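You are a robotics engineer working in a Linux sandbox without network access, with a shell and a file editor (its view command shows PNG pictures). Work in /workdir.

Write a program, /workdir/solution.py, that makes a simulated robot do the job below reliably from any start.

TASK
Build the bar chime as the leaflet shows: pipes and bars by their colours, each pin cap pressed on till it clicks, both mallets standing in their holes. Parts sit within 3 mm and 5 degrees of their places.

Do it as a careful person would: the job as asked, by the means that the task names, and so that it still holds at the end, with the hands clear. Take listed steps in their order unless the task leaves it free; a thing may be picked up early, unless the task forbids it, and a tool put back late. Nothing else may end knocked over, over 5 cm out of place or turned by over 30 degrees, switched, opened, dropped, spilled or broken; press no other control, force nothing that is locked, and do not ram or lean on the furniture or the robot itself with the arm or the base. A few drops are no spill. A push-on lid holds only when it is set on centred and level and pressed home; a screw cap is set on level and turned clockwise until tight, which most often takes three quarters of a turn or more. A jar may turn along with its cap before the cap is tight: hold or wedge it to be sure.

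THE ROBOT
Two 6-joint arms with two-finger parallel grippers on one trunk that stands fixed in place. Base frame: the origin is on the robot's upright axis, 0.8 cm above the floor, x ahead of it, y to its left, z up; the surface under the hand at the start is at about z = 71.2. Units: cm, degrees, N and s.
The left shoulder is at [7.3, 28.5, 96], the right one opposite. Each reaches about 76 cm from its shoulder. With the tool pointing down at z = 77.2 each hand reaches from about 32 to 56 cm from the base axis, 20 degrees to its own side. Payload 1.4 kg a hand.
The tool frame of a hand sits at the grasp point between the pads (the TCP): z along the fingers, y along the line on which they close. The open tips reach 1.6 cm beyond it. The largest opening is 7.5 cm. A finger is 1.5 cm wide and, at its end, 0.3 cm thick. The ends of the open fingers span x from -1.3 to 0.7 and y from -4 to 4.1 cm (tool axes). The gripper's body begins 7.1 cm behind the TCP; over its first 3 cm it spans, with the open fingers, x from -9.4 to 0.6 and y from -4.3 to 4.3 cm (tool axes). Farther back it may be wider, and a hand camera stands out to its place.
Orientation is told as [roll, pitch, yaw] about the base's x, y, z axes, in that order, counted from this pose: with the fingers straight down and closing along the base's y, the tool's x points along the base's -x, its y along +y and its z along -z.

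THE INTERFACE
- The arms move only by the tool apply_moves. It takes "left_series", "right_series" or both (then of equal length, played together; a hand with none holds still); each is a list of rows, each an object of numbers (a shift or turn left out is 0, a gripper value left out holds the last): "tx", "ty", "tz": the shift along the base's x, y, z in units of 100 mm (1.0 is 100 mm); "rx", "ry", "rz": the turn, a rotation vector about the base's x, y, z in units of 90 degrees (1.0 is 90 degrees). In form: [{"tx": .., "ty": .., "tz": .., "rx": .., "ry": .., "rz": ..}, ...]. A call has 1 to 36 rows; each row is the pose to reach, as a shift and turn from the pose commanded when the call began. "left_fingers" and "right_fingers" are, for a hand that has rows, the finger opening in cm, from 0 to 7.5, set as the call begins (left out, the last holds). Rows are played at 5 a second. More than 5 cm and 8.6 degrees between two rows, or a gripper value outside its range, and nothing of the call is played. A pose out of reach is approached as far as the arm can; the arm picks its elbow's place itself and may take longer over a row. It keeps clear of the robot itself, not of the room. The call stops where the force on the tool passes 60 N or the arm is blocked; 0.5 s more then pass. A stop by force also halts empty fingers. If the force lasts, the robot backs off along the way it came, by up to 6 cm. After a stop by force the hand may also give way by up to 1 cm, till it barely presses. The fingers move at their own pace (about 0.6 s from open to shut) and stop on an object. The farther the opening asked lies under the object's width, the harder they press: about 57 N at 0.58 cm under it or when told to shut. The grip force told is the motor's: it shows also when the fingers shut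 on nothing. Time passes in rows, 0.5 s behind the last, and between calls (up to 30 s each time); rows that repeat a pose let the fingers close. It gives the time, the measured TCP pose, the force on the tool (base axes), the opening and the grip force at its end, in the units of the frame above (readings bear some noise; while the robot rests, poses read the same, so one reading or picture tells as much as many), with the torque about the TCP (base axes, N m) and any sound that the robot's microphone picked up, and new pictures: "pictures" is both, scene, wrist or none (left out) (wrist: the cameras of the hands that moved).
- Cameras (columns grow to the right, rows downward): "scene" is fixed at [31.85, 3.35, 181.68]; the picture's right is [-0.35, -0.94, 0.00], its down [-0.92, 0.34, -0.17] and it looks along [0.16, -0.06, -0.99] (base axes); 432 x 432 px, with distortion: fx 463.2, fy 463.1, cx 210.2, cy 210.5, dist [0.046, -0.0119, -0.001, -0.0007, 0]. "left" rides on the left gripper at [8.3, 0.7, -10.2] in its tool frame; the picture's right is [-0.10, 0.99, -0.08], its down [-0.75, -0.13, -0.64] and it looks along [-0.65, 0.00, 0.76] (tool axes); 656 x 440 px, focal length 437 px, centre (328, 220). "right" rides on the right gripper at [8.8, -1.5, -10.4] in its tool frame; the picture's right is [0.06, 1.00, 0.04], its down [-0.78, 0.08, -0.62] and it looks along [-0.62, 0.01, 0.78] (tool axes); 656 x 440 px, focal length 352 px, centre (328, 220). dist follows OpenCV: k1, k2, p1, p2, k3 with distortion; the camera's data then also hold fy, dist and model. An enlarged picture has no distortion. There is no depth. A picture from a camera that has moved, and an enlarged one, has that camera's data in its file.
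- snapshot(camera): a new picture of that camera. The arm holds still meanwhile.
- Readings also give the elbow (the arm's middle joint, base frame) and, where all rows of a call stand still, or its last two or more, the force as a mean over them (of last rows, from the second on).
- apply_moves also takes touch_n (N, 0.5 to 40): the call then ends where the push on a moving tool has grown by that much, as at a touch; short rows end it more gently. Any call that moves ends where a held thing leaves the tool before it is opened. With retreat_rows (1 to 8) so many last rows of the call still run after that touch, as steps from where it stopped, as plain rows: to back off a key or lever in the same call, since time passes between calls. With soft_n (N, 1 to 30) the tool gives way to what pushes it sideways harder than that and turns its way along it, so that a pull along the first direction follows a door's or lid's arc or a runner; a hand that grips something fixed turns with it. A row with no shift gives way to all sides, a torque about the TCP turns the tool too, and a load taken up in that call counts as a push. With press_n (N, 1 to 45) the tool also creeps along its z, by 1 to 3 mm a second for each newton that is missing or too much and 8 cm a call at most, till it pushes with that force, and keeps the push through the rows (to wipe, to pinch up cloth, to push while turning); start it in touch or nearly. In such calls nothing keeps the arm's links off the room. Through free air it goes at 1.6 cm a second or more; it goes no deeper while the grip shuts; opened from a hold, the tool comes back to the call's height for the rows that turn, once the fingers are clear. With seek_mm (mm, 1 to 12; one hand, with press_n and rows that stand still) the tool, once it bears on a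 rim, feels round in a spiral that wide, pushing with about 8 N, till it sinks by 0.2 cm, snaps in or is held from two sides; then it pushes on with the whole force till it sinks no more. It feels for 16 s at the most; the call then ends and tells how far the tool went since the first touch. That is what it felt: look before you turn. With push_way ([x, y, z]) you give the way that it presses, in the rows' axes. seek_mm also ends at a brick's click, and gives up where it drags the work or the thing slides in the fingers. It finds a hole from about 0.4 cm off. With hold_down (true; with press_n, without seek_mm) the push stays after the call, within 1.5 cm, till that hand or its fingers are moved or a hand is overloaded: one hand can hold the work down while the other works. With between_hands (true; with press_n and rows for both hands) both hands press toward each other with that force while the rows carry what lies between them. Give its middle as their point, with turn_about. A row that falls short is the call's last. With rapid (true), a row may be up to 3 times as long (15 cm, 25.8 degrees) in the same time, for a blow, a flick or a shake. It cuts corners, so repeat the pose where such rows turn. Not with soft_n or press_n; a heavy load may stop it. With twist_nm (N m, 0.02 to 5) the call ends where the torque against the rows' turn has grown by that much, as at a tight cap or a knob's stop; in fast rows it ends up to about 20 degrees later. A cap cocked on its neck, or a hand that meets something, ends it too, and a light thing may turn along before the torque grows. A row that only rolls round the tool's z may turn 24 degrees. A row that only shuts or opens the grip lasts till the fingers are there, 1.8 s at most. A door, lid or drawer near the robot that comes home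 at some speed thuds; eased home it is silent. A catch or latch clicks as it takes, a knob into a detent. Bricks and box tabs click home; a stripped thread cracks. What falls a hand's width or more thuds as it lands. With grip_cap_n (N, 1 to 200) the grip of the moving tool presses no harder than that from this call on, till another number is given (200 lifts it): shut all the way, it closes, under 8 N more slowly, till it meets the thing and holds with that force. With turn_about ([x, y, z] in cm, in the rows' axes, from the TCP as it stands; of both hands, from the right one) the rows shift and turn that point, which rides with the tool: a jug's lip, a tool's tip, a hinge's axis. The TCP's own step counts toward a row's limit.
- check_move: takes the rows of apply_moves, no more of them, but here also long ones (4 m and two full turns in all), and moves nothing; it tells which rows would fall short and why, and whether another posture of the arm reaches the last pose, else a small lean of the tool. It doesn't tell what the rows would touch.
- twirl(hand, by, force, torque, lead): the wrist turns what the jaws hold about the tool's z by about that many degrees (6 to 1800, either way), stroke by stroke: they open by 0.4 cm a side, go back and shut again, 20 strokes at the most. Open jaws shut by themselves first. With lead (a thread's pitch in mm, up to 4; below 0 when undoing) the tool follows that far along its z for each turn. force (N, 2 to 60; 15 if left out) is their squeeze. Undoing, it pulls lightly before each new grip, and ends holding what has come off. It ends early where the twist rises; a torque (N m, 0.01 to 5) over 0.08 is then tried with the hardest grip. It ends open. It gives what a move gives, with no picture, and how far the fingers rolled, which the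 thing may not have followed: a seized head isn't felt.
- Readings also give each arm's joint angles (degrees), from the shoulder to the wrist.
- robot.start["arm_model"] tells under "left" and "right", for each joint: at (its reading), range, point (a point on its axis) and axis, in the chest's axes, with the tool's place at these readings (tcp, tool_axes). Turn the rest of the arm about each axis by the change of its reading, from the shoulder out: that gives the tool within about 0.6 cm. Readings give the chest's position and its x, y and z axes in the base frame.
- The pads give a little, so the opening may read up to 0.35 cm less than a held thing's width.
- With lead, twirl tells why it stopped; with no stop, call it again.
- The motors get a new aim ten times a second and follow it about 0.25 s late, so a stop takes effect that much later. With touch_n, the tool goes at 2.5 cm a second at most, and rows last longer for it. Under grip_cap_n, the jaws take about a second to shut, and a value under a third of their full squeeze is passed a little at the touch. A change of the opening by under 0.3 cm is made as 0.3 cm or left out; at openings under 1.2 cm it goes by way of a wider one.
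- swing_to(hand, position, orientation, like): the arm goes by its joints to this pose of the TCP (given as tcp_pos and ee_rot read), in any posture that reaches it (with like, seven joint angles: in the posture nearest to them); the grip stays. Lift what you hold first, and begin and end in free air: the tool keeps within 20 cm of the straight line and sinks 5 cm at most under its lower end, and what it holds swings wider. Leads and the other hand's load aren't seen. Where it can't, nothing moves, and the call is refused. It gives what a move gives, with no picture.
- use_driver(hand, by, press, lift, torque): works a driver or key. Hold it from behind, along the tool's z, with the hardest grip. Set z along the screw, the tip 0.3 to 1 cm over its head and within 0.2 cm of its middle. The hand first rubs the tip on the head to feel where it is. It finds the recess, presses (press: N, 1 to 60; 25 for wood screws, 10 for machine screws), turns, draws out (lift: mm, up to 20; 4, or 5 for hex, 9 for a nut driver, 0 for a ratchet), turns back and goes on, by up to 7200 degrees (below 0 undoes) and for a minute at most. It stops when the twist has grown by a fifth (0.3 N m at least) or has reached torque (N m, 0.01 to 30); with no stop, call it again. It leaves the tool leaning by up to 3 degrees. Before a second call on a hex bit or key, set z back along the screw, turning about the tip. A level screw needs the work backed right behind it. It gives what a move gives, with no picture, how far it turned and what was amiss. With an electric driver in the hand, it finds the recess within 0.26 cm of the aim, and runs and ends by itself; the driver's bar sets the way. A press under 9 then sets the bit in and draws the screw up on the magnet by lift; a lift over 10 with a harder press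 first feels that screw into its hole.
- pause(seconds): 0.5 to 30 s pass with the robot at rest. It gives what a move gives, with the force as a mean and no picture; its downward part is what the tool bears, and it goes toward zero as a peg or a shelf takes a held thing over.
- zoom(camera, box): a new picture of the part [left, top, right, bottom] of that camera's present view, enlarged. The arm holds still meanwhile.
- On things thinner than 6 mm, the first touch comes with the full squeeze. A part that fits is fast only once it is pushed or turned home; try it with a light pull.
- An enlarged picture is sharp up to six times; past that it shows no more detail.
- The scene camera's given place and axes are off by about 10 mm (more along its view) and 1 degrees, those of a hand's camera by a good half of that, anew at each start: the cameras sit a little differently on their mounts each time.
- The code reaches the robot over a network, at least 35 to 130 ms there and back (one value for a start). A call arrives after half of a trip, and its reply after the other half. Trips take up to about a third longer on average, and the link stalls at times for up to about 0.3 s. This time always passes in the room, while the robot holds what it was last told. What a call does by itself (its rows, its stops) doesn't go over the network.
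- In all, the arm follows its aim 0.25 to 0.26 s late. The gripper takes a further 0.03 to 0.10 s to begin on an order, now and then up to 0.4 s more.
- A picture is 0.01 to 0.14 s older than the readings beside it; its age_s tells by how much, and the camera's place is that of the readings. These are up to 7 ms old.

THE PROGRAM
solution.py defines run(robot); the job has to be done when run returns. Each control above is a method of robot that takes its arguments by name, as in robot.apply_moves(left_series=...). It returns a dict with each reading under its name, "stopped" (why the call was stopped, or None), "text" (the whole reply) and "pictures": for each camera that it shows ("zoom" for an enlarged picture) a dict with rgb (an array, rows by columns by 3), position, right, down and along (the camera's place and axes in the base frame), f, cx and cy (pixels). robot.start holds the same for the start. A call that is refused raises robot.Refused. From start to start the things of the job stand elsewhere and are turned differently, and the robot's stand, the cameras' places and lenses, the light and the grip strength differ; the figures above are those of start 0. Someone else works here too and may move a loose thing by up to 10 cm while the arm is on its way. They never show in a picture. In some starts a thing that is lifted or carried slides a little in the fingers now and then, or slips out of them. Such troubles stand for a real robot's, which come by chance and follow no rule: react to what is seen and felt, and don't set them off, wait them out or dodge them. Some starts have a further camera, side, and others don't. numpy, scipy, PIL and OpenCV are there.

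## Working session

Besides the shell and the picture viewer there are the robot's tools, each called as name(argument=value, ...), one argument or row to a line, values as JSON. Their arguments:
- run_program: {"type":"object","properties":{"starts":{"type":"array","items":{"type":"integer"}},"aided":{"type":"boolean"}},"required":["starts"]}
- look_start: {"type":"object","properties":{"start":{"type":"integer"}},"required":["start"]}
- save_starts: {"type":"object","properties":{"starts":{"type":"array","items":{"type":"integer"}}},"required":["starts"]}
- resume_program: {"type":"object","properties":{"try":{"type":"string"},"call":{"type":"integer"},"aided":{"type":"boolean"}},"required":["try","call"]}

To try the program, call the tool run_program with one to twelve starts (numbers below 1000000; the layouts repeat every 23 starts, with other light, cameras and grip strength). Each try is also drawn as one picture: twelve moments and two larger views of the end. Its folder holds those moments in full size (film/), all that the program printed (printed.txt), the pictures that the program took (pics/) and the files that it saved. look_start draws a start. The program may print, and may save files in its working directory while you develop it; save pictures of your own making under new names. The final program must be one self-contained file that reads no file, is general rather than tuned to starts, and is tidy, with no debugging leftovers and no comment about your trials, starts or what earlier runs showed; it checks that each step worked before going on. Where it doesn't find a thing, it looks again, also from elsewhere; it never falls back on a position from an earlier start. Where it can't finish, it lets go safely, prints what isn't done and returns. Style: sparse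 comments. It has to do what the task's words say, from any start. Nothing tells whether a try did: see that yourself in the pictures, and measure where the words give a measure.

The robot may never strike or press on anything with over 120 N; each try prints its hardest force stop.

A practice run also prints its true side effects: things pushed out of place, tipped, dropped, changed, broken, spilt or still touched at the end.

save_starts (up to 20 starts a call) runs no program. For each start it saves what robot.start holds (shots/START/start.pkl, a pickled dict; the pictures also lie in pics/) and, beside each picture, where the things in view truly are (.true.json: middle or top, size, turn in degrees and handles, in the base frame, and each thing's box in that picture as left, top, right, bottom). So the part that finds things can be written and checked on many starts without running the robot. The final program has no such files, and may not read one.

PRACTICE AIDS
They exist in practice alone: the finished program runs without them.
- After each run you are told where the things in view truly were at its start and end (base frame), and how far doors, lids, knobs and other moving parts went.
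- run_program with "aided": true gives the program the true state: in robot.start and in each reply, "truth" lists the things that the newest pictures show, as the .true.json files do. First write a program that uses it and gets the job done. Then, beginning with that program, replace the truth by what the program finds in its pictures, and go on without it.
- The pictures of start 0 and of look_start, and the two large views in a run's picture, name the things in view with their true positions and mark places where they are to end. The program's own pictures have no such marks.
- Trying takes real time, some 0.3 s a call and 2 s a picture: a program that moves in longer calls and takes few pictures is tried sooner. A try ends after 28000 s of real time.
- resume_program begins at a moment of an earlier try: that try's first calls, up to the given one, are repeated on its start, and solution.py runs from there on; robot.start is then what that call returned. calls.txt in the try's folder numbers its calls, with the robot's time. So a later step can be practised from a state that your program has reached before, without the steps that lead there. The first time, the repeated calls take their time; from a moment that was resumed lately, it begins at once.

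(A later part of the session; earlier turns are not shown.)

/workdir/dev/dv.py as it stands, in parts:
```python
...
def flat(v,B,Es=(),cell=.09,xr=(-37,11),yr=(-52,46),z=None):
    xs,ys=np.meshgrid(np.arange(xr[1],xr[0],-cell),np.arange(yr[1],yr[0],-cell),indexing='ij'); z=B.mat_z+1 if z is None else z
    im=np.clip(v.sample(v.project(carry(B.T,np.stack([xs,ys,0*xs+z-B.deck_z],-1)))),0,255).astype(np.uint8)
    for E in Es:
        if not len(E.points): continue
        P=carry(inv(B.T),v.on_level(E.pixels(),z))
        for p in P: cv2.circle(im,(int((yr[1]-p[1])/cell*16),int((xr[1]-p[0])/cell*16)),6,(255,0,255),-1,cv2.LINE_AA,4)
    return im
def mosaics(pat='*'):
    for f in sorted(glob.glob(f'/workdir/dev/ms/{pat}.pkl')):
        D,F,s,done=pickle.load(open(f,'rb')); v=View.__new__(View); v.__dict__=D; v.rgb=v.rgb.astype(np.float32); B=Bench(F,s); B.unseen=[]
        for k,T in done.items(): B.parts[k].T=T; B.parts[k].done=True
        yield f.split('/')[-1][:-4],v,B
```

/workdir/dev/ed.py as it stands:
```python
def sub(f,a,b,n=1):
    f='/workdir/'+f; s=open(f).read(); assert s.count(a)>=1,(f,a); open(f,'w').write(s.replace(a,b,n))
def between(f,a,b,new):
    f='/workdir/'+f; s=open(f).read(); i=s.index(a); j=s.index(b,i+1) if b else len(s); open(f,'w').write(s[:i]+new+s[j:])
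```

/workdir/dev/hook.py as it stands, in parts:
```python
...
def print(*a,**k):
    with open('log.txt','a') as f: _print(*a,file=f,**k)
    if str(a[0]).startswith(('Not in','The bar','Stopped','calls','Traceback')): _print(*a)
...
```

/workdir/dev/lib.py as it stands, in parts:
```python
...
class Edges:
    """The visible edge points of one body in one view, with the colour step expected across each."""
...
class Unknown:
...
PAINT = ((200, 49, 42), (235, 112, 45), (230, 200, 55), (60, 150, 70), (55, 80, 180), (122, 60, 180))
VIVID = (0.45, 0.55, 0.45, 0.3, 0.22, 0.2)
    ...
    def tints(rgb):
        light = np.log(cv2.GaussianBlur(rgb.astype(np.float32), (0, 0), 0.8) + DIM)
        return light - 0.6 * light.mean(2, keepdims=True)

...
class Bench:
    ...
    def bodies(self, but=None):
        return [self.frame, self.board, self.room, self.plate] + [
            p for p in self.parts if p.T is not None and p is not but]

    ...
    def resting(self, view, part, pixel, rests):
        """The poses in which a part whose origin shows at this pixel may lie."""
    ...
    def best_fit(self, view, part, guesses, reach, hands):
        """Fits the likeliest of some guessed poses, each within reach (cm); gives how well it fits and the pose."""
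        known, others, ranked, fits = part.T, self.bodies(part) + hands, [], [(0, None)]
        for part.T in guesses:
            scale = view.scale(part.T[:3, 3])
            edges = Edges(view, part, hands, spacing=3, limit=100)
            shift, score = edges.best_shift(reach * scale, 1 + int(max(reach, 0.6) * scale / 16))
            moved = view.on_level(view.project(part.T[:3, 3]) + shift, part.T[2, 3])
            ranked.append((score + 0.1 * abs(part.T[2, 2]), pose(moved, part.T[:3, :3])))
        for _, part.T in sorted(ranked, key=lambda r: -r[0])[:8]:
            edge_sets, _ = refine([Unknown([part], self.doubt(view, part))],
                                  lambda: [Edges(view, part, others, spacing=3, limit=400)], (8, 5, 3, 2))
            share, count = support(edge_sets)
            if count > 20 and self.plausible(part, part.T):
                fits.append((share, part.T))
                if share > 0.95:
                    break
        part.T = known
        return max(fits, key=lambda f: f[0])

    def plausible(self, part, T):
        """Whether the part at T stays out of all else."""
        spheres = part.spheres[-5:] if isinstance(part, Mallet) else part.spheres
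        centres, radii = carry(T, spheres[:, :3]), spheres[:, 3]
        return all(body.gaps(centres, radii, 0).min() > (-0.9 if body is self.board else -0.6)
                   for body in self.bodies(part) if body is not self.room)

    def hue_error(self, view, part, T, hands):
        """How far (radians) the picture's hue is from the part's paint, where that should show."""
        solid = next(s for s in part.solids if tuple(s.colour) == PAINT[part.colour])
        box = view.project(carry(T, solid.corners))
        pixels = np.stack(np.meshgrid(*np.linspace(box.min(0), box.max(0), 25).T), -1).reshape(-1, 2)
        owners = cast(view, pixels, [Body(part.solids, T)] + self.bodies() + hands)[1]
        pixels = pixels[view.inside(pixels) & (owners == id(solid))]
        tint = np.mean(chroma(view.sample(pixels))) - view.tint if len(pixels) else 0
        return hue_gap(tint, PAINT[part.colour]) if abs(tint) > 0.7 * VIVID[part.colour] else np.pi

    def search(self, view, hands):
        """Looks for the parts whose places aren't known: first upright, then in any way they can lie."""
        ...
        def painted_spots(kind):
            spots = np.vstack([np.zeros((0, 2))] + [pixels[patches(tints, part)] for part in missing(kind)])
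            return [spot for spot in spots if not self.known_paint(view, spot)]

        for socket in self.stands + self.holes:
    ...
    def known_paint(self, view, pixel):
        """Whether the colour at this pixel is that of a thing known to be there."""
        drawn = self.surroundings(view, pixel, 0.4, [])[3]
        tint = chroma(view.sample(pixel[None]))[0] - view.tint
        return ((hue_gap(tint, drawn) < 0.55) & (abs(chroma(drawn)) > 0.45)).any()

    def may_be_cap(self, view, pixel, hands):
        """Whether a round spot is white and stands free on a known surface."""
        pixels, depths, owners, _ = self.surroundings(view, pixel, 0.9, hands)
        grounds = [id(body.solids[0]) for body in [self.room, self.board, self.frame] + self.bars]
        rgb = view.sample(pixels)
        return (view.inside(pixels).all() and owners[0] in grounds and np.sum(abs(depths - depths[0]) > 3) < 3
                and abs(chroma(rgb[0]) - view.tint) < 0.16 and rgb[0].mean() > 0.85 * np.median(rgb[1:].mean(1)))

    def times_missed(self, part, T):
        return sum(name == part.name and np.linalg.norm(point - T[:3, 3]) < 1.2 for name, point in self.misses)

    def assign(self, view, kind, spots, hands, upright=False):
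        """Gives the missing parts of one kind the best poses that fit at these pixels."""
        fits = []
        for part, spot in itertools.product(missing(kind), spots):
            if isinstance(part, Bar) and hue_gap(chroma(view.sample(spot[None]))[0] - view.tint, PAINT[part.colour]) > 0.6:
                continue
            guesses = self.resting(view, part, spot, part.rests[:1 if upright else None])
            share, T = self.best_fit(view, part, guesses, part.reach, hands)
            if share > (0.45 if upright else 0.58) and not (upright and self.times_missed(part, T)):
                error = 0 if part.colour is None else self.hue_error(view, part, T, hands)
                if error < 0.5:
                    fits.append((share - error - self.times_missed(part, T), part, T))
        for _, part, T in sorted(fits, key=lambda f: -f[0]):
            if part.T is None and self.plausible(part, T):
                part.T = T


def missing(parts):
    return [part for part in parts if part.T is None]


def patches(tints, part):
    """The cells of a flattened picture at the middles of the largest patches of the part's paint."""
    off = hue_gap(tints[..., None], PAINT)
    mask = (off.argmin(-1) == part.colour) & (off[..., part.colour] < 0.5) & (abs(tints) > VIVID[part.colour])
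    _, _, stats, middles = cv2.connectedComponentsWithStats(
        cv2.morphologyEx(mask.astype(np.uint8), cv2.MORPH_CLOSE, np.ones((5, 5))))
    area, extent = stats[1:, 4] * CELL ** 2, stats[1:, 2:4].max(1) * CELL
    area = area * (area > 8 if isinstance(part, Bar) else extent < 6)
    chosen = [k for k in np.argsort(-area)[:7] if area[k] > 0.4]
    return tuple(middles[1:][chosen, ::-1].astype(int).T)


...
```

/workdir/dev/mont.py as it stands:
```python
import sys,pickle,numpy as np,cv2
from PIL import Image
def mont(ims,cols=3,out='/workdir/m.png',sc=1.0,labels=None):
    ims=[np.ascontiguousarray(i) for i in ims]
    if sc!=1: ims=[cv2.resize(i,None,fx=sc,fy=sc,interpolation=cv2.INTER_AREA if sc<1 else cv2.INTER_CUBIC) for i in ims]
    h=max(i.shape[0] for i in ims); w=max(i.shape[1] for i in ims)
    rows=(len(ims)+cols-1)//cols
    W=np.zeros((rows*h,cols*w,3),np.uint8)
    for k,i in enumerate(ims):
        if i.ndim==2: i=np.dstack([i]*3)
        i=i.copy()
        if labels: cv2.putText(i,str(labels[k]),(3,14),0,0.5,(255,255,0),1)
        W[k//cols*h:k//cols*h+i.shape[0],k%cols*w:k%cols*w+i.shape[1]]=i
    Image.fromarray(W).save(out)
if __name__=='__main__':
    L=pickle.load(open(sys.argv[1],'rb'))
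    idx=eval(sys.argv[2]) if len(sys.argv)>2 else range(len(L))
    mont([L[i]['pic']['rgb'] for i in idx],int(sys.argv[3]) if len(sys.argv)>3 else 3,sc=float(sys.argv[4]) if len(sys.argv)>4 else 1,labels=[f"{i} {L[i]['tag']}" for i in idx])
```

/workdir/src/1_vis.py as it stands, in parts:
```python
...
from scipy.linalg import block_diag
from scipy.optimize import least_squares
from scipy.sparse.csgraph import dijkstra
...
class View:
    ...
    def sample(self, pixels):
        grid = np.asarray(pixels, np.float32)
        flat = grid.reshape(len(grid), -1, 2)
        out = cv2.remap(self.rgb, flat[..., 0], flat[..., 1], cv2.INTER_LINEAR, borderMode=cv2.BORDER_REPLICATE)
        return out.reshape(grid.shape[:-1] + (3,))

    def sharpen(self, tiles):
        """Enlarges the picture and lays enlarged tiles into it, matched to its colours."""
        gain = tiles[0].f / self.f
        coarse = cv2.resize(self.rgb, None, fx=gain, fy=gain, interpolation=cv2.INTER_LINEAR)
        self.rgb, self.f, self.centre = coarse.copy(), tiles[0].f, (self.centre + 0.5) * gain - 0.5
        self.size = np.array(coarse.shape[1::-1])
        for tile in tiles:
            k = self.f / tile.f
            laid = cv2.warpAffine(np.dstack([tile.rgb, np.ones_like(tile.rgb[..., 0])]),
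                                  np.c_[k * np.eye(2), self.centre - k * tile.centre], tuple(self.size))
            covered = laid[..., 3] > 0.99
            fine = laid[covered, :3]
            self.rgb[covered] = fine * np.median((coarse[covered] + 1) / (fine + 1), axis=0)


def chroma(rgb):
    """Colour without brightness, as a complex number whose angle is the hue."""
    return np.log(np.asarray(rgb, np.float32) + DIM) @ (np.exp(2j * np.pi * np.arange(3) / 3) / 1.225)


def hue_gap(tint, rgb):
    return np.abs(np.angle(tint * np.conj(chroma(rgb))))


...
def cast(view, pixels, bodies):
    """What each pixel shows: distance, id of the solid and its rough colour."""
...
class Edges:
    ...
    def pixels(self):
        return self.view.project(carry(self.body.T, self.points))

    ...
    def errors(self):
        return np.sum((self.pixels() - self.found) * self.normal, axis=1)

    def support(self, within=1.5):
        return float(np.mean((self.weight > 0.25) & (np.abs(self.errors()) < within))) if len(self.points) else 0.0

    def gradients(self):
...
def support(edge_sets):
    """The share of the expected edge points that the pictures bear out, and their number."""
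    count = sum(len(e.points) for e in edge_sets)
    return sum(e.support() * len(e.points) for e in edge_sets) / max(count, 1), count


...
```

```bash
cd /workdir && cat build.sh dev/hook.py dev/full.py dev/dv.py dev/ed.py dev/u1.py dev/mk.py dev/lo.py dev/p2.py dev/s.py; ls dev/ms
```

```text
#!/bin/sh
cd /workdir; cat src/*.py "$@" > solution.py


# ---- dev hooks
import pickle as _pk, time as _time, traceback as _tb
np.set_printoptions(precision=2,suppress=True,linewidth=200)
_print=print
def print(*a,**k):
    with open('log.txt','a') as f: _print(*a,file=f,**k)
    if str(a[0]).startswith(('Not in','The bar','Stopped','calls','Traceback')): _print(*a)
_refine=refine; _ES=[]
def refine(u,*a):
    r=_refine(u,*a); _ES.append((u[0].T,r[0],[x.T for x in u],u)); del _ES[:-4]; return r
class Rec:
    """Records replies (without pixels) for offline replay."""
    def __init__(s,robot): s.first=0; s.r=robot; s.start=robot.start; s.Refused=robot.Refused; s.log=[]; s.keep('start',{},robot.start); s.t0=_time.time()
    def keep(s,name,kw,r):
        s.log.append((name,{k:v for k,v in kw.items() if 'series' not in k},{**r,'pictures':{c:{k:v for k,v in p.items() if k!='rgb'} for c,p in r.get('pictures',{}).items()}}))
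    def __getattr__(s,name):
        def f(**kw):
            r=getattr(s.r,name)(**kw); s.keep(name,kw,r)
            if 'leant' in r.get('text','') or r.get('stopped') or r.get('heard') not in (None,'snap'): print('EVENT',now(),extra(r))
            return r
        return f
    def save(s): _pk.dump(s.log,open('rec.pkl','wb'))
_run=run
def run(robot):
    global REC
    REC=Rec(robot)
    try: main(REC)
    except Exception: print(_tb.format_exc())
    REC.save(); print('calls',len(REC.log),'real',round(_time.time()-REC.t0),'cpu',round(_time.process_time()),'MB',__import__('resource').getrusage(0).ru_maxrss//1000)

def state(J):
    return dict(call=len(REC.log)-1+getattr(REC,'first',0),F=J.bench.T,s=J.bench.s,scene=J.scene,tints=getattr(J,'tints',None),
        parts=[(p.T,p.done,p.seat) for p in J.bench.parts],
        arms=[(a.zero,a.mount,a.aim,a.hold,a.load and J.bench.parts.index(a.load)) for a in J.arms])
def keep(J,name,**more):
    S=state(J); S.update(more); _pk.dump(S,open(f'st_{name}.pkl','wb')); print('kept',name,'call',S['call'])
def restore(robot,d,name):
    S=_pk.load(open(f'{d}/st_{name}.pkl','rb')); now=robot.start; robot.first=S['call']
    robot.start=_pk.load(open(f"/workdir/shots/{d.split('start')[-1]}/start.pkl",'rb'))
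    J=Job(robot); J.set_bench(S['F'],S['s']); J.scene=S['scene']; J.bench.unseen=[]
    if S.get('tints'): J.tints=S['tints']
    for p,v in zip(J.bench.parts,S['parts']): p.T,p.done,p.seat=v
    if 'left_tcp_pos' not in now: now=robot.pause(seconds=0.5)
    for a,v in zip(J.arms,S['arms']):
        a.zero,a.mount,a.aim,a.hold,k=v; a.load=None if k is None else J.bench.parts[k]; a.note(now)
    return J,S
def extra(r): return [l for l in r['text'].split('\n') if not l.startswith(('left_','right_','chest','time_s')) and 'joints allow' not in l]
def overlay(name,Es):
    views=list(dict.fromkeys(E.view for E in Es)); ims=[]
    for v in views:
        im=np.clip(v.rgb,0,255).astype(np.uint8).copy()
        for E in Es:
            if E.view is v:
                ok=(E.weight>.25)&(np.abs(E.errors())<1.5)
                for p,o in zip(E.pixels(),ok): cv2.circle(im,tuple(int(x) for x in np.round(p*16)),9,(0,255,255) if o else (255,0,255),-1,cv2.LINE_AA,4)
        ims.append(cv2.resize(im,(int(im.shape[1]*440/im.shape[0]),440)))
    cv2.imwrite(name+'.jpg',np.hstack(ims)[...,::-1])

def now(): return len(REC.log)-1+REC.first
def wrap(cls,name):
    def deco(f):
        old=getattr(cls,name); setattr(cls,name,lambda *a,**k:f(old,*a,**k))
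    return deco
@wrap(Job,'sight')
def _(old,J,arm,part,point,spread):
    h=arm.hold; r=old(J,arm,part,point,spread); k=[i for i,e in enumerate(_ES) if e[0] is part.T][0]; _,J.Es,Ts,U=_ES[k]; [x.put(T) for x,T in zip(U,Ts)]; alt='ALT' if k and _ES[k-1][3][0].things[0] is part else ''; overlay(f'o{now():03d}',J.Es); f=(0,0,-part.length)
    print('   sight',now(),alt,[round(E.support(),2) for E in J.Es],'foot',carry(part.T,f)-point,'lean',np.degrees(part.T[:2,2]).round(1),'dhold',offset(arm.hold,h).round(1) if arm.load else '','lag',carry(arm.T@arm.hold,f)-carry(arm.true(arm.aim)@arm.hold,f))
    return r
@wrap(Job,'pick')
def _(old,J,move,part):
    k=int(np.abs(part.grips-move.grip).sum((1,2)).argmin()); T0=part.T
    print(now(),part.name,move.arm.side,list(itertools.product(part.tilts,part.shifts,part.bites))[k],'relay' if move.target is not None else '',move.arm.reply['time_s'])
    _pk.dump(state(J),open(f'st_{now()}.pkl','wb')); r=old(J,move,part)
    if move.arm.load: print('   moved',(part.T-T0)[:3,3],'width',round(move.arm.width-part.width,2),'hold',offset(move.arm.hold,inv(move.grip)))
    return r
@wrap(Arm,'dip')
def _(old,a,*k):
    r=old(a,*k); print('   dip',k[1:3],*r); return r
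@wrap(Job,'survey')
def _(old,J):
    old(J); B=J.bench
    print('SURVEY',now(),'; '.join(p.name[:3]+p.name.split()[-1][0]+(' ?' if p.T is None else ' %.0f,%.0f,%.1f'%tuple(carry(inv(B.T),p.T[:3,3]))+('' if p.T[2,2]>.995 else '^%.0f'%np.degrees(np.arccos(p.T[2,2])))) for p in B.parts if not p.done))
    keep(J,str(now()))
@wrap(Job,'locate')
def _(old,J,arm,part):
    _pk.dump(dict(state(J),arm=J.arms.index(arm),part=J.bench.parts.index(part),reads=[(a.read,a.width) for a in J.arms],k=len(REC.log)),open(f'lo_{now()}.pkl','wb'))
    return old(J,arm,part)
@wrap(Job,'sight')
def _(old,J,arm,part,point,spread):
    _pk.dump(dict(state(J),arm=J.arms.index(arm),part=J.bench.parts.index(part),reads=[(a.read,a.width) for a in J.arms],k=len(REC.log),args=(point,spread),watching=J.watching),open(f'si_{now()}.pkl','wb'))
    return old(J,arm,part,point,spread)
@wrap(Arm,'press')
def _(old,a,T):
    k=len(REC.log)
    try: return old(a,T)
    finally: print('   press',[(np.round(l[2].get(a.side+'_mean force',l[2][a.side+'_force'])).astype(int).tolist(),l[2].get('heard') or '',l[2]['stopped'] or '') for l in REC.log[k:]])
@wrap(Job,'advance')
def _(old,J):
    REC.save(); return old(J)
def main(robot):
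    _run(robot)
from lib import *
import lib,pickle,time,json,sys
from mont import mont
np.set_printoptions(precision=2,suppress=True,linewidth=190)
def draw(v,Es,sc=1,corner=(0,0),size=None):
    corner=np.array(corner,float); size=tuple(int(x) for x in (v.size*sc if size is None else size))
    im=np.clip(cv2.warpAffine(v.rgb,np.c_[np.eye(2)*sc,-corner*sc],size,flags=cv2.INTER_CUBIC),0,255).astype(np.uint8)
    for E in Es:
        if E.view is not v: continue
        if not hasattr(E,'weight'): E.match(2)
        ok=(E.weight>.25)&(np.abs(E.errors())<1.5)
        for p,o in zip(E.pixels(),ok):
            cv2.circle(im,tuple(int(x) for x in np.round((p-corner)*sc*16)),10,(0,255,255) if o else (255,0,255),-1,cv2.LINE_AA,4)
    return im
def crop(v,Es,p,half=100,sc=3):
    return draw(v,Es,sc,v.project(p)-half/sc,(2*half,2*half))
from PIL import Image
import glob
import functools
@functools.cache
def files(d):
    L=pickle.load(open(d+'/rec.pkl','rb')); P=[(k,c) for k,l in enumerate(L) for c in sorted(l[2]['pictures'])]
    return dict(zip(P,sorted(glob.glob(d+'/pics/*.png'),key=lambda f:(int(f.split('/')[-1].split('_')[0]),f))))
class Replay:
    class Refused(Exception): pass
    def __init__(s,d):
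        s.d=d; s.log=pickle.load(open(d+'/rec.pkl','rb')); s.k=0; s.start=s.get()
    def get(s):
        r=dict(s.log[s.k][2]); r['pictures']={c:{**p,'rgb':np.array(Image.open(files(s.d)[s.k,c]).convert('RGB'))} for c,p in r['pictures'].items()}; s.k+=1; return r
    def __getattr__(s,name):
        def f(**kw):
            if name=='apply_moves':
                if s.k<len(s.log) and s.log[s.k][0]==name: return s.get()
                return next(l[2] for l in s.log[s.k-1::-1] if 'left_tcp_pos' in l[2])
            while s.log[s.k][0]=='apply_moves': print('skip',s.k); s.k+=1
            return s.get()
        return f
class Fake:
    """Ideal arms, no pictures."""
    def __init__(s,i): s.start=pickle.load(open(f'/workdir/shots/{i}/start.pkl','rb')); s.rows=0
def fake_play(a,reads,fingers=None,**o):
    for A,B in zip([a.aim]+reads,reads):
        d=offset(B,A); assert np.linalg.norm(d[:3])<5 and np.linalg.norm(d[3:])<8.6,d
    a.robot.rows+=len(reads); a.aim=a.read=reads[-1]; a.width=fingers or a.width
def truth(i):
    t=json.load(open(f'/workdir/shots/{i}/pics/000_scene.true.json')); return t['things'] if isinstance(t,dict) and 'things' in t else t
def true_job(i):
    O=pickle.load(open('/workdir/dev/cal7.pkl','rb'))[i]
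    J=Job(Fake(i))
    for a in J.arms: a.fold()
    J.set_bench(O['F'],O['s']); B=J.bench; B.unseen=[]; ms=list(B.mallets); cs=list(B.caps)
    for t in truth(i):
        n=t['name']; m=np.array(t['centre'],float)
        if 'pipe' in n: p=B.pipes[COLOURS.index(n.split()[0])]; p.T=pose((*m[:2],B.mat_z+p.length))
        elif 'bar' in n: p=B.bars[COLOURS.index(n.split()[0])]; p.T=pose((*m[:2],B.mat_z+RAIL*B.s+p.length),turn((0,0,t['yaw']+90)))
        elif 'mallet' in n: p=ms.pop(); p.T=pose((*m[:2],B.mat_z+p.length))
        elif 'cap' in n: p=cs.pop(); p.T=pose((*m[:2],B.mat_z+p.length-MAT*B.s*(B.off_mat(m)>0)))
    for p,xy in zip(cs,((-26,-28),(-28,-36),(-24,-33),(-24,-40))): p.T=pose(carry(B.T,(*xy,-9.12*B.s+p.length)))
    for p,s in zip(sorted(B.caps,key=lambda p:-p.T[1,3])+sorted(B.mallets,key=lambda p:-p.T[1,3]),B.pins+B.holes): p.seat=s
    return J
import re,functools,os
@functools.cache
def rec(d): return pickle.load(open(f'/workdir/runs/{d}/rec.pkl','rb'))
def pic(d,k):
    (c,p),=rec(d)[k][2]['pictures'].items(); return View({**p,'rgb':np.array(Image.open(files('/workdir/runs/'+d)[k,c]).convert('RGB'))})
def surveys(d): return [int(x) for x in re.findall(r'^SURVEY (\d+)',open(f'/workdir/runs/{d}/log.txt').read(),re.M)]
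def numbered(d,kind): return sorted(int(f.split('_')[-1][:-4]) for f in glob.glob(f'/workdir/runs/{d}/{kind}_*.pkl'))
def load(d,name):
    """Job in a saved state, replaying pictures from there."""
    S=pickle.load(open(f'/workdir/runs/{d}/{name}.pkl','rb')); R=Replay('/workdir/runs/'+d); R.k=S.get('k',S['call']+1)
    J=Job(R); J.set_bench(S['F'],S['s']); J.scene=S['scene']; J.bench.unseen=[]
    for p,v in zip(J.bench.parts,S['parts']): p.T,p.done,p.seat=v
    last=next(l[2] for l in R.log[R.k-1::-1] if 'left_tcp_pos' in l[2])
    for i,(a,v) in enumerate(zip(J.arms,S['arms'])):
        a.zero,a.mount,a.aim,a.hold,k=v; a.load=None if k is None else J.bench.parts[k]; a.note(last)
        if 'reads' in S: a.read,a.width=S['reads'][i]
    return J,S
def mosaic(d,n):
    J,S=load(d,f'st_{n}'); k=n
    while not(rec(d)[k][0]=='snapshot' and rec(d)[k][1]['camera']=='scene'): k-=1
    e=k+1
    while e<=n and rec(d)[e][0]=='zoom' and rec(d)[e][1]['camera']=='scene': e+=1
    v=pic(d,k); v.sharpen([pic(d,j) for j in range(k+1,e)]); v.T=J.scene
    return J,v
def flat(v,B,Es=(),cell=.09,xr=(-37,11),yr=(-52,46),z=None):
    xs,ys=np.meshgrid(np.arange(xr[1],xr[0],-cell),np.arange(yr[1],yr[0],-cell),indexing='ij'); z=B.mat_z+1 if z is None else z
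    im=np.clip(v.sample(v.project(carry(B.T,np.stack([xs,ys,0*xs+z-B.deck_z],-1)))),0,255).astype(np.uint8)
    for E in Es:
        if not len(E.points): continue
        P=carry(inv(B.T),v.on_level(E.pixels(),z))
        for p in P: cv2.circle(im,(int((yr[1]-p[1])/cell*16),int((xr[1]-p[0])/cell*16)),6,(255,0,255),-1,cv2.LINE_AA,4)
    return im
def mosaics(pat='*'):
    for f in sorted(glob.glob(f'/workdir/dev/ms/{pat}.pkl')):
        D,F,s,done=pickle.load(open(f,'rb')); v=View.__new__(View); v.__dict__=D; v.rgb=v.rgb.astype(np.float32); B=Bench(F,s); B.unseen=[]
        for k,T in done.items(): B.parts[k].T=T; B.parts[k].done=True
        yield f.split('/')[-1][:-4],v,B
def sub(f,a,b,n=1):
    f='/workdir/'+f; s=open(f).read(); assert s.count(a)>=1,(f,a); open(f,'w').write(s.replace(a,b,n))
def between(f,a,b,new):
    f='/workdir/'+f; s=open(f).read(); i=s.index(a); j=s.index(b,i+1) if b else len(s); open(f,'w').write(s[:i]+new+s[j:])
from dv import *
ims=[];lab=[]
for name,v,B in mosaics(sys.argv[1] if len(sys.argv)>1 else '*'):
    t0=time.time(); B.search(v,[]); tr=truth(int(name[4:6])); out=[]
    for p in B.parts:
        if p.done: continue
        if p.T is None: out.append('MISSING '+p.name); continue
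        c=carry(p.T,(p.low+p.high)/2); E=Edges(v,p,B.bodies(),3); E.match(2)
        d=min([np.linalg.norm(c-t['centre']) for t in tr if set(p.name.split())<=set(t['name'].split())]+[99])
        if isinstance(p,Cap): ims.append(crop(v,[],p.T[:3,3],24,1.2))
        elif d>1.6 or E.support()<.65 or p.T[2,2]<.995: out.append(f"{p.name} {E.support()*100:.0f}"+(f'!{d:.1f}' if d>1.6 else '')+(f'^{np.degrees(np.arccos(p.T[2,2])):.0f}' if p.T[2,2]<.999 else ''))
    print(name,f'{time.time()-t0:.0f}s',*out,sep=' | ')
mont(ims,30,out='/workdir/m%s.png'%(sys.argv[2] if len(sys.argv)>2 else ''))
from dv import *
def put(name,v,F,s,done):
    v.rgb=np.clip(v.rgb,0,255).astype(np.uint8); pickle.dump((v.__dict__,F,s,done),open(f'ms/{name}.pkl','wb'))
if len(sys.argv)==1:
    OUT=pickle.load(open('cal7.pkl','rb')); SV=pickle.load(open('sv7.pkl','rb'))
    for i,o in OUT.items():
        L=pickle.load(open(f'../runs/007_start{i}/log.pkl','rb')); v=View(L[0]['pic']); v.sharpen([View(e['pic']) for e in L[2:7]]); v.T=SV[i]; put(f'007_{i:02d}_000',v,o['F'],o['s'],{})
for d in [x.split('/')[-1] for g in (sys.argv[1:] or ['020','023']) for x in glob.glob(f'../runs/{g}*')]:
    seen=set()
    for n in surveys(d):
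        S=pickle.load(open(f'../runs/{d}/st_{n}.pkl','rb')); done={k:p[0] for k,p in enumerate(S['parts']) if p[1]}
        if len(done) in seen: continue
        seen.add(len(done)); J,v=mosaic(d,n); B=J.bench
        if d=='023_start10':
            aim_roughly(v,B.frame,[],90,(-3,0,3),(-.03,0,.03)); refine([Unknown([v],loose(3,3))],lambda:[Edges(v,B.frame,[B.board])],(10,6,3,2)); refine([Unknown([v],loose(1,1))],lambda:[Edges(v,b,B.bodies()) for b in (B.frame,B.board)],(4,2,2))
        put(f'{d[:3]}_{int(d[9:]):02d}_{n:03d}',v,B.T,B.s,done)
from dv import *
ims=[];lab=[]; only=len(sys.argv)>2 and sys.argv[2]
for d in sorted(x.split('/')[-1] for x in glob.glob(f'../runs/{sys.argv[1]}')):
    seen=[]; out=[]
    for n in numbered(d,'lo'):
        J,S=load(d,f'lo_{n}'); B=J.bench; p=B.parts[S['part']]; a=J.arms[S['arm']]; T0=p.T
        if any(np.abs(a.T-T).max()<1 for T in seen): continue
        seen.append(a.T); v=pic(d,S['k']); v.T=a.T@a.mount; J.look=lambda *k:v
        try: J.locate(a,p); ok=True
        except Trouble: ok=False
        p.T=T0 if p.T is None else p.T
        E=Edges(v,p,B.bodies(p)+J.hands(),3); E.match(2); out.append(f"{n}{p.name.split()[-1][0]}{E.support()*100:.0f}"+('' if ok else 'X'))
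        if (not ok or isinstance(p,Cap)): ims.append(crop(v,[E],T0[:3,3],100,100/v.scale(T0[:3,3])/(.9+.7*np.max(p.high-p.low)))); lab.append(f"{d[9:]}:{n} {'ok' if ok else 'X'}")
    print(d,*out)
mont(ims,9,labels=lab)
from dv import *
Arm.play=fake_play
def desc(m,part):
    k=int(np.abs(part.grips-m.grip).sum((1,2)).argmin()); t,s,b=list(itertools.product(part.tilts,part.shifts,part.bites))[k]
    return f"{m.arm.side[0]}{t}"+(f"s{s}" if s else '')+('b' if b!=part.bites[0] else '')
for i in eval(sys.argv[1]):
    t0=time.time(); J=true_job(i); B=J.bench; P=J.plan; out=[]
    for part in B.parts:
        d=[]
        try:
            for _ in range(5):
                m=P.next_move(part); a=m.arm; w=P.other(a); d.append(desc(m,part))
                target=m.place@inv(m.grip); point=carry(target,(0,0,part.entry-part.drop-part.length))
                J.reach(a,raised(m.pick,RISE),part.width+2*SLACK); a.glide(m.pick); a.load,a.hold=part,inv(m.grip); a.width=part.width
                a.glide(raised(m.pick,B.rise(part))); d[-1]+='.'
                J.reach(a,raised(m.place,part.entry-part.drop+1 if m.target is None else 2)); d[-1]=d[-1][:-1]; part.T=a.T@a.hold
                if m.target is None:
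                    L=P.lookout(a,m.place,point)
                    if L is None: d[-1]+='?'
                    else: J.travel(w,L); e=(L@w.mount)[:3,3]-point; d[-1]+=f'({abs(unit(e)@m.place[:3,1]):.1f})'
                a.glide(m.place); a.load=None; part.T=target; a.width=part.width+2*SLACK; a.glide(raised(m.place,RISE))
                if m.target is None: break
        except Trouble as e:
            d.append(str(e))
            for a in J.arms: a.load=None; a.aim=a.read=a.forward([0,*FOLDED])
        part.T=B.T@part.seat; part.done=True; out.append('>'.join(d))
    print(i,' | '.join(' '.join(out[a:b]) for a,b in ((0,6),(6,12),(12,18),(18,20))),J.robot.rows,round(time.time()-t0))
import sys,re,glob
for d in sorted(glob.glob(f'/workdir/runs/{sys.argv[1]}*'),key=lambda d:int(d.split('start')[-1])):
    out=[]; 
    for l in open(d+'/log.txt'):
        m=re.match(r'(\d+) (.*) (left|right) \((-?\d+), (\S+), (\S+)\) (relay)?',l)
        if m: w=m[2].split(); out.append(f"{m[1]}:{(w[0][0] if w[0] not in('pin','mallet') else '')+w[-1][0].upper()}{m[3][0]}{m[4]}"+('>' if m[7] else ''))
        elif l.startswith('   dip (1.2'): out[-1]+='.'
        elif l.startswith('   press'): f=re.findall(r"(-?\d+)\], '(\w*)'",l); out[-1]+='!'+next((a for a,b in f if b),'none')
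        elif ' ALT ' in l: out[-1]+='~'
        elif l.startswith('Looking'): out.append('['+l[15:].strip().replace('the ','')+']')
        elif l.startswith(('EVENT','Stopped','Traceback')): out.append('{'+l.strip()[:150]+'}')
        elif l.startswith(('The bar','Not in')): out.append('OK' if l[0]=='T' else 'FAIL')
    seen={}; res=[]
    for o in out:
        k=re.sub(r'^\d+:','',o); seen[k]=seen.get(k,0)+1
        if seen[k]<=3 or '.' in k and k[0]!='[': res.append(o)
    print(d.split('/')[-1],*res)
007_00_000.pkl
007_01_000.pkl
007_02_000.pkl
007_03_000.pkl
007_04_000.pkl
007_05_000.pkl
007_06_000.pkl
007_07_000.pkl
007_08_000.pkl
007_09_000.pkl
007_10_000.pkl
007_11_000.pkl
020_00_057.pkl
020_00_137.pkl
020_09_063.pkl
020_09_404.pkl
020_09_484.pkl
020_09_541.pkl
023_01_062.pkl
023_01_390.pkl
023_02_062.pkl
023_02_190.pkl
023_02_397.pkl
023_02_497.pkl
023_02_553.pkl
023_03_062.pkl
023_03_192.pkl
023_03_272.pkl
023_04_062.pkl
023_04_111.pkl
023_08_058.pkl
023_08_365.pkl
023_10_063.pkl
023_10_204.pkl
023_10_411.pkl
```

```bash
cd /workdir && cat src/*.py > dev/lib.py && cd dev && cat > u4.py <<'EOF'
from dv import *
ims=[];lab=[]
for name,v,B in mosaics(sys.argv[1]):
    B.search(v,[])
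    Es=[Edges(v,p,B.bodies(),3) for p in B.parts if p.T is not None and not p.done]
    ims.append(flat(v,B,Es,cell=.11)); lab.append(name+' '+','.join(p.name for p in B.parts if p.T is None))
mont(ims,2,labels=lab)
EOF
python u4.py '0??_0[36]_*'
```

```text
(no output)
```

View /workdir/m.png

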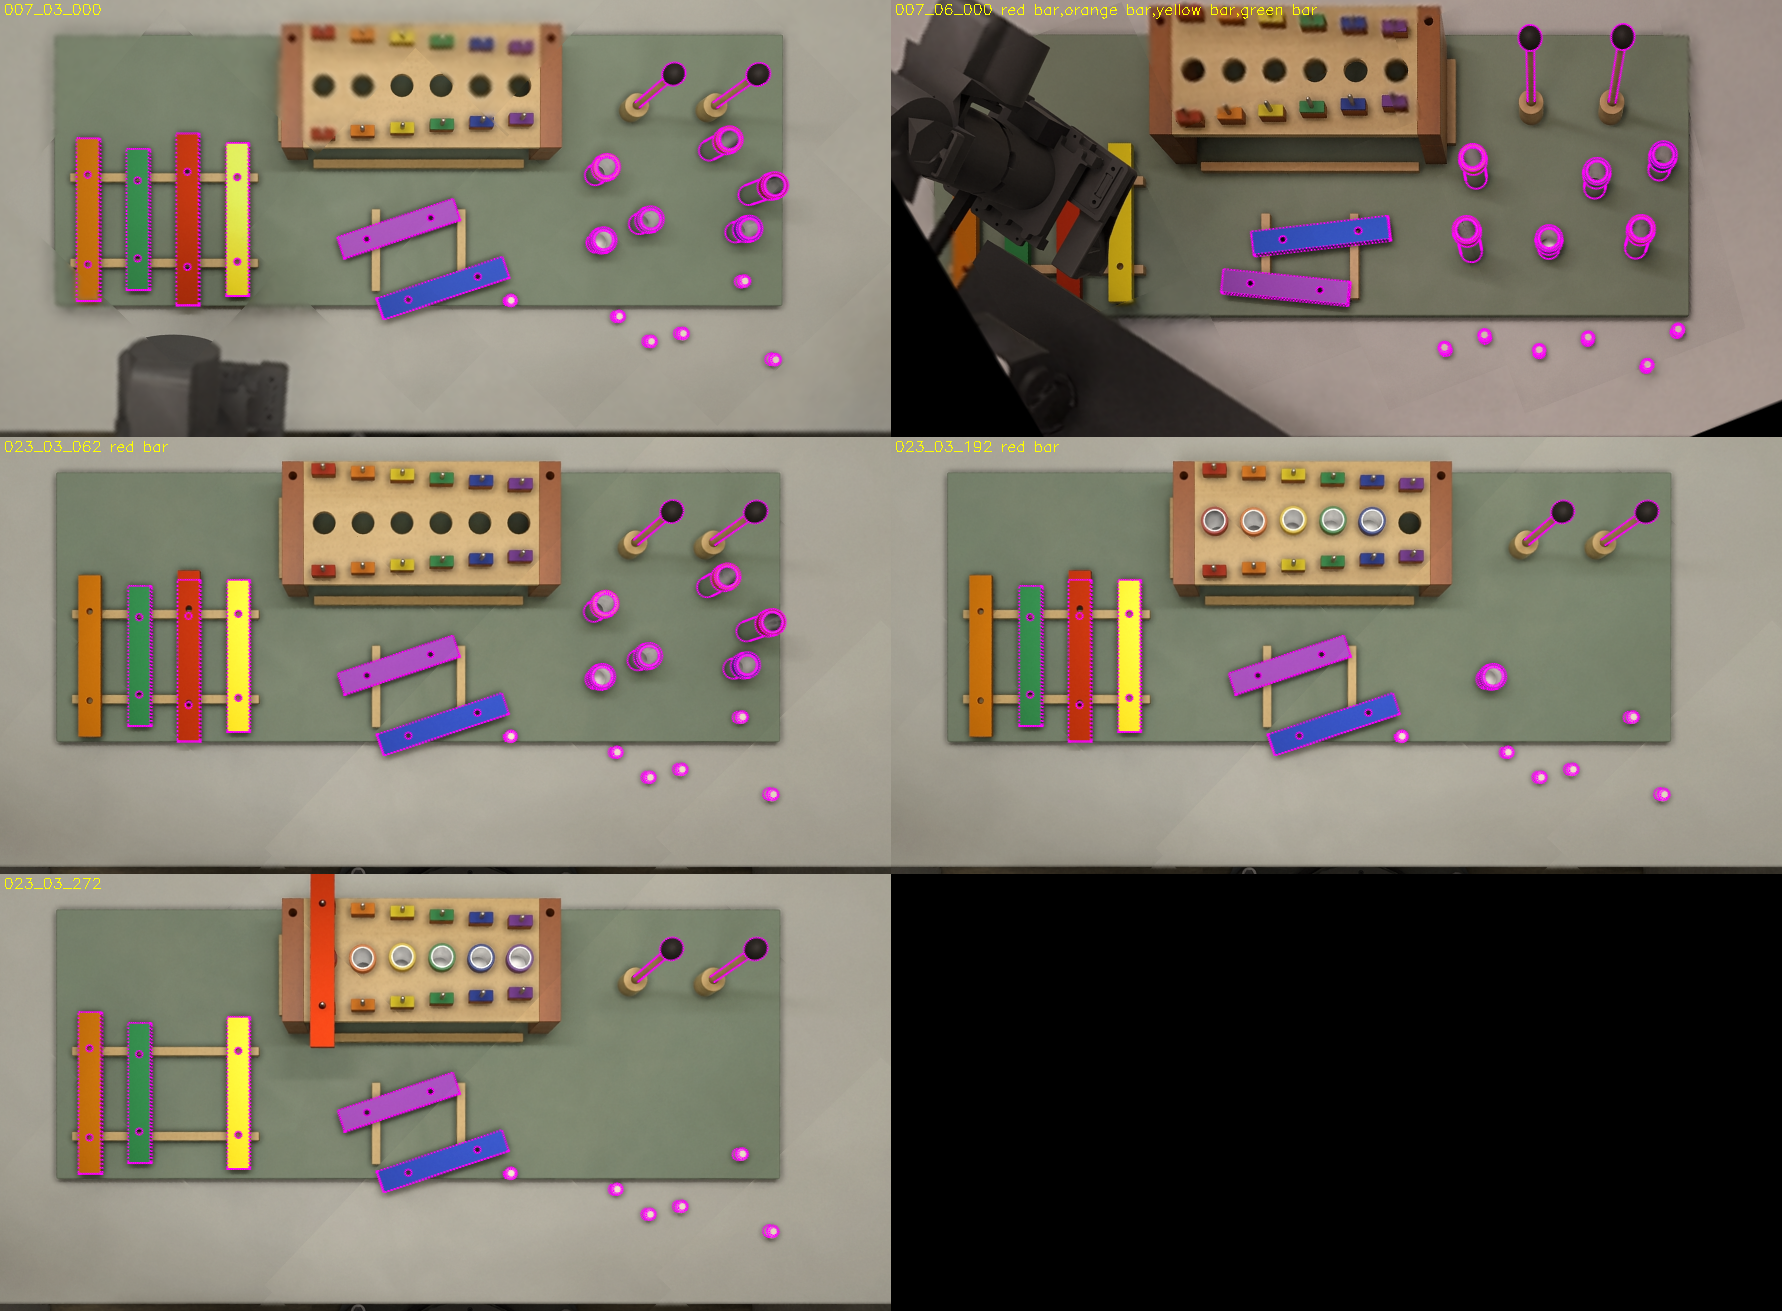

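```bash
cd /workdir/dev && python - <<'EOF'
from ed import *
sub('src/1_vis.py','''    def support(self, within=1.5):
        return float(np.mean((self.weight > 0.25) & (np.abs(self.errors()) < within))) if len(self.points) else 0.0
''','''    def support(self, within=1.5, which=...):
        borne_out = ((self.weight > 0.25) & (np.abs(self.errors()) < within))[which]
        return float(borne_out.mean()) if len(borne_out) else 0.0
''')
sub('src/4_bench.py','''            share, count = support(edge_sets)
            if count > 20 and self.plausible(part, part.T):
''','''            share, count = support(edge_sets)
            if isinstance(part, Bar):  # only the ends and holes tell the bars apart
                share = (share + edge_sets[0].support(2.5, abs(edge_sets[0].tangents[:, 0]) < 0.7)) / 2
            if count > 20 and self.plausible(part, part.T):
''')
sub('src/4_bench.py','''            spots = np.vstack([np.zeros((0, 2))] + [pixels[patches(tints, part)] for part in missing(kind)])
            return [spot for spot in spots if not self.known_paint(view, spot)]
''','''            spots = np.vstack([pixels[patches(tints, part)] for part in kind])
            again = np.triu(cdist(spots, spots) < 5, 1).any(0)
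            return [spot for spot in spots[~again] if not self.known_paint(view, spot)]
''')
sub('src/4_bench.py','''    off = hue_gap(tints[..., None], PAINT)
    mask = (off.argmin(-1) == part.colour) & (off[..., part.colour] < 0.5) & (abs(tints) > VIVID[part.colour])
''','''    mask = (hue_gap(tints, PAINT[part.colour]) < 0.45) & (abs(tints) > VIVID[part.colour])
''')
sub('src/4_bench.py','''                    fits.append((share - error - self.times_missed(part, T), part, T))''','''                    fits.append((share - error ** 2 * 2 - self.times_missed(part, T), part, T))''')
EOF
cat ../src/*.py > lib.py
cat > u5.py <<'EOF'
from dv import *
import lib
print([round(float(np.angle(chroma(p))),2) for p in PAINT])
for name,v,B in mosaics(sys.argv[1]):
    rows=[]; old=B.best_fit
    def bf(view,part,g,r,h):
        s,T=old(view,part,g,r,h)
        if T is not None and part.colour is not None: rows.append((part,s,B.hue_error(view,part,T,h),T))
        return s,T
    B.best_fit=bf; t0=time.time(); B.search(v,[]); out=[]
    for kind in (B.bars,B.pipes):
      for p in kind:
        if p.done: continue
        if p.T is None: out.append('MISSING '+p.name); continue
        me=[r for r in rows if r[3] is p.T][0]; riv=[r for r in rows if r[0] is not p and r[0] in kind and np.linalg.norm((r[3]-p.T)[:2,3])<2 and r[2]<.5]
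        riv=max(riv,key=lambda r:r[1]-2*r[2]**2,default=None)
        if me[1]<.75 or riv and riv[1]-2*riv[2]**2>me[1]-2*me[2]**2-.25: out.append(f"{p.name[0]}{p.name.split()[1][0]} {me[1]:.2f}/{me[2]:.2f}"+(f" vs {riv[0].name[0]} {riv[1]:.2f}/{riv[2]:.2f}" if riv else ''))
    print(name,round(time.time()-t0),*out,sep=' | ')
EOF
(python u5.py '007*' > /tmp/a.txt & python u5.py '02*' > /tmp/b.txt; wait); cat /tmp/a.txt /tmp/b.txt
```

```text
[0.08, 0.56, 0.95, 2.24, -2.39, -1.42]
007_00_000 | 7 | ob 0.68/0.11 vs y 0.44/0.29
007_01_000 | 9
007_02_000 | 7 | yp 0.72/0.03 vs o 0.71/0.43 | bp 0.61/0.06
007_03_000 | 8 | rb 0.88/0.34 vs o 0.62/0.14 | ob 0.90/0.23 vs y 0.61/0.16
007_04_000 | 8 | pb 0.73/0.07 | yp 0.89/0.04 vs o 0.90/0.35 | gp 0.56/0.02
007_05_000 | 9 | op 0.85/0.14 vs r 0.84/0.34 | yp 0.89/0.11 vs o 0.84/0.29 | gp 0.71/0.13
007_06_000 | 7 | MISSING red bar | MISSING orange bar | yb 0.68/0.05 vs o 0.37/0.45 | MISSING green bar
007_07_000 | 9 | pp 0.73/0.19
007_08_000 | 8
007_09_000 | 9 | ob 0.60/0.17 vs y 0.57/0.22 | gb 0.64/0.08
007_10_000 | 8 | MISSING red bar | MISSING orange bar | yb 0.69/0.02 vs o 0.39/0.42 | MISSING green bar
007_11_000 | 8 | rp 0.62/0.09 | gp 0.61/0.04 | bp 0.73/0.08
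[0.08, 0.56, 0.95, 2.24, -2.39, -1.42]
020_00_057 | 7 | gp 0.71/0.02
020_00_137 | 6 | gp 0.73/0.02
020_09_063 | 9 | gp 0.72/0.01
020_09_404 | 1
020_09_484 | 1
020_09_541 | 1
023_01_062 | 9
023_01_390 | 1
023_02_062 | 8 | gb 0.64/0.01 | rp 0.70/0.14 vs o 0.66/0.34 | yp 0.68/0.03 vs o 0.66/0.42 | gp 0.72/0.09 | bp 0.60/0.06 | pp 0.71/0.06
023_02_190 | 6 | gb 0.63/0.01 | bp 0.62/0.06 | pp 0.70/0.05
023_02_397 | 1
023_02_497 | 1
023_02_553 | 1
023_03_062 | 8 | rb 0.84/0.34 vs o 0.68/0.14 | ob 0.91/0.24 vs y 0.63/0.16 | rp 0.75/0.01 vs o 0.68/0.47 | pp 0.53/0.08
023_03_192 | 5 | rb 0.85/0.34 vs o 0.69/0.14 | ob 0.91/0.24 vs y 0.63/0.16 | pp 0.59/0.08
023_03_272 | 3 | ob 0.91/0.24 vs y 0.63/0.16
023_04_062 | 8 | gp 0.53/0.02 | pp 0.72/0.07
023_04_111 | 6 | gp 0.56/0.01 | pp 0.70/0.06
023_08_058 | 7 | rp 0.69/0.09 | op 0.73/0.03 vs y 0.74/0.43 | yp 0.68/0.02 vs o 0.66/0.38 | gp 0.68/0.12 | pp 0.63/0.06
023_08_365 | 1
023_10_063 | 9 | yb 0.74/0.03 vs o 0.49/0.43
023_10_204 | 5 | yb 0.74/0.03 vs o 0.47/0.43
023_10_411 | 1
```

```bash
cd /workdir/dev && python - <<'EOF'
from ed import *
sub('src/1_vis.py','from scipy.optimize import least_squares','from scipy.optimize import least_squares, linear_sum_assignment')
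between('src/4_bench.py','    def assign(self','\n\ndef missing','''    def assign(self, view, kind, spots, hands, upright=False):
        """Gives the missing parts of one kind the poses at these pixels that fit best, all taken together."""
        parts, places, fits = missing(kind), [], {}
        merits = np.zeros((len(parts), len(parts) * len(spots)))
        for (row, part), spot in itertools.product(enumerate(parts), spots):
            if isinstance(part, Bar) and hue_gap(view.tint_at(spot), PAINT[part.colour]) > 0.6:
                continue
            guesses = self.resting(view, part, spot, part.rests[:1 if upright else None])
            share, T = self.best_fit(view, part, guesses, part.reach, hands)
            if share < (0.45 if upright or isinstance(part, Bar) else 0.58) or upright and self.times_missed(part, T):
                continue
            error = 0 if part.colour is None else self.hue_error(view, part, T, hands)
            merit = (share - 2 * error ** 2) / (1 + self.times_missed(part, T))
            places.append(T[:2, 3])
            column = (cdist(places, places[-1:]) < 1.5).argmax()
            if error < 0.5 and merit > merits[row, column]:
                merits[row, column], fits[row, column] = merit, T
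        for cell in sorted(zip(*linear_sum_assignment(merits, maximize=True)), key=lambda cell: -merits[cell]):
            if cell in fits and self.plausible(parts[cell[0]], fits[cell]):
                parts[cell[0]].T = fits[cell]
''')
sub('src/1_vis.py','''    def sharpen(self, tiles):''','''    def tint_at(self, pixels):
        """The mean colour at these pixels, without the picture's own cast."""
        return np.mean(chroma(self.sample(np.atleast_2d(pixels)))) - self.tint

    def sharpen(self, tiles):''')
sub('src/4_bench.py','tint = np.mean(chroma(view.sample(pixels))) - view.tint if len(pixels) else 0','tint = view.tint_at(pixels) if len(pixels) else 0')
sub('src/4_bench.py','''        tint = chroma(view.sample(pixel[None]))[0] - view.tint
        return ((hue_gap(tint, drawn)''','''        return ((hue_gap(view.tint_at(pixel), drawn)''')
sub('src/4_bench.py','abs(chroma(rgb[0]) - view.tint) < 0.16','abs(view.tint_at(pixel)) < 0.16')
EOF
cat ../src/*.py > lib.py
(python u1.py '007*' a > /tmp/a.txt & python u1.py '02*' > /tmp/b.txt; wait); cat /tmp/a.txt /tmp/b.txt | grep '|'; python lo.py '023*'
```

```text
007_00_000 | 8s
007_01_000 | 9s
007_02_000 | 7s | blue pipe 60
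007_03_000 | 8s
007_04_000 | 7s | green pipe 54
007_05_000 | 9s | yellow bar 60
007_06_000 | 7s | red pipe 91!1.8 | orange pipe 85!1.9 | yellow pipe 90!2.2 | green pipe 90!2.1 | blue pipe 93!2.2 | purple pipe 92!1.8 | MISSING red bar | MISSING orange bar | yellow bar 71!2.7 | MISSING green bar | blue bar 89!2.1 | purple bar 78!2.0 | mallet 95!2.4 | mallet 95!2.4
007_07_000 | 8s | red pipe 83!1.6 | green pipe 86!1.6
007_08_000 | 8s | red pipe 80!1.7 | orange pipe 81!2.1 | yellow pipe 86!1.7 | green pipe 85!1.9 | purple pipe 90!1.9 | mallet 94!1.9 | mallet 90!2.1
007_09_000 | 9s
007_10_000 | 8s | MISSING red bar | MISSING orange bar | yellow bar 64 | green bar 51!2.8
007_11_000 | 5s | red pipe 64 | green pipe 59
020_00_057 | 7s
020_00_137 | 6s | orange pipe 82!32.8
020_09_063 | 9s
020_09_404 | 1s
020_09_484 | 1s
020_09_541 | 1s
023_01_062 | 8s
023_01_390 | 1s
023_02_062 | 7s | blue pipe 56
023_02_190 | 5s | blue pipe 54
023_02_397 | 1s
023_02_497 | 1s
023_02_553 | 1s
023_03_062 | 8s | purple pipe 50
023_03_192 | 5s | purple pipe 51
023_03_272 | 3s
023_04_062 | 7s | green pipe 53 | purple pipe 64
023_04_111 | 7s | green pipe 55
023_08_058 | 6s | orange pipe 70!1.8 | green pipe 68!1.7 | purple pipe 62!1.7 | mallet 95!1.7 | mallet 92!1.9
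023_08_365 | 1s | mallet 95!1.7 | mallet 91!1.8
023_10_063 | 6s
023_10_204 | 4s
023_10_411 | 1s
023_start1 64p87 86p71 117p77 139p93 177p97 215p89 237b97 259b99 282b100 304b97 333b100 355b98 418c12X 448c69 451c29X 468c28X
023_start10 75p85 97p84 120p84 142p86 166p85 188p92 265b100 287b100 309b97 331b96 353b98 376b100 416c13X 460c13X 518c71 541c2X
023_start2 64p78 77p80 99p85 121p77 144p95 175p15X 192p97 214p95 236b95 258b100 281b100 303b95 332b100 362b100 399c91 426c78 454c89 481c3X 499c91 533c91 555c88 593c0X 610c12X 628c0X
023_start3 65p79 87p96 110p88 132p84 155p86 178p23X 194p18X 235b88 257b1X 274b36X
023_start4 64p79 94p7X 113p23X
023_start8 60p80 82p82 106p91 128p95 152p88 174p93 197b97 219b100 261b100 283b100 306b100 328b100 350c94 384c5X 397c0X 421c70 424c15X 488c0X
```

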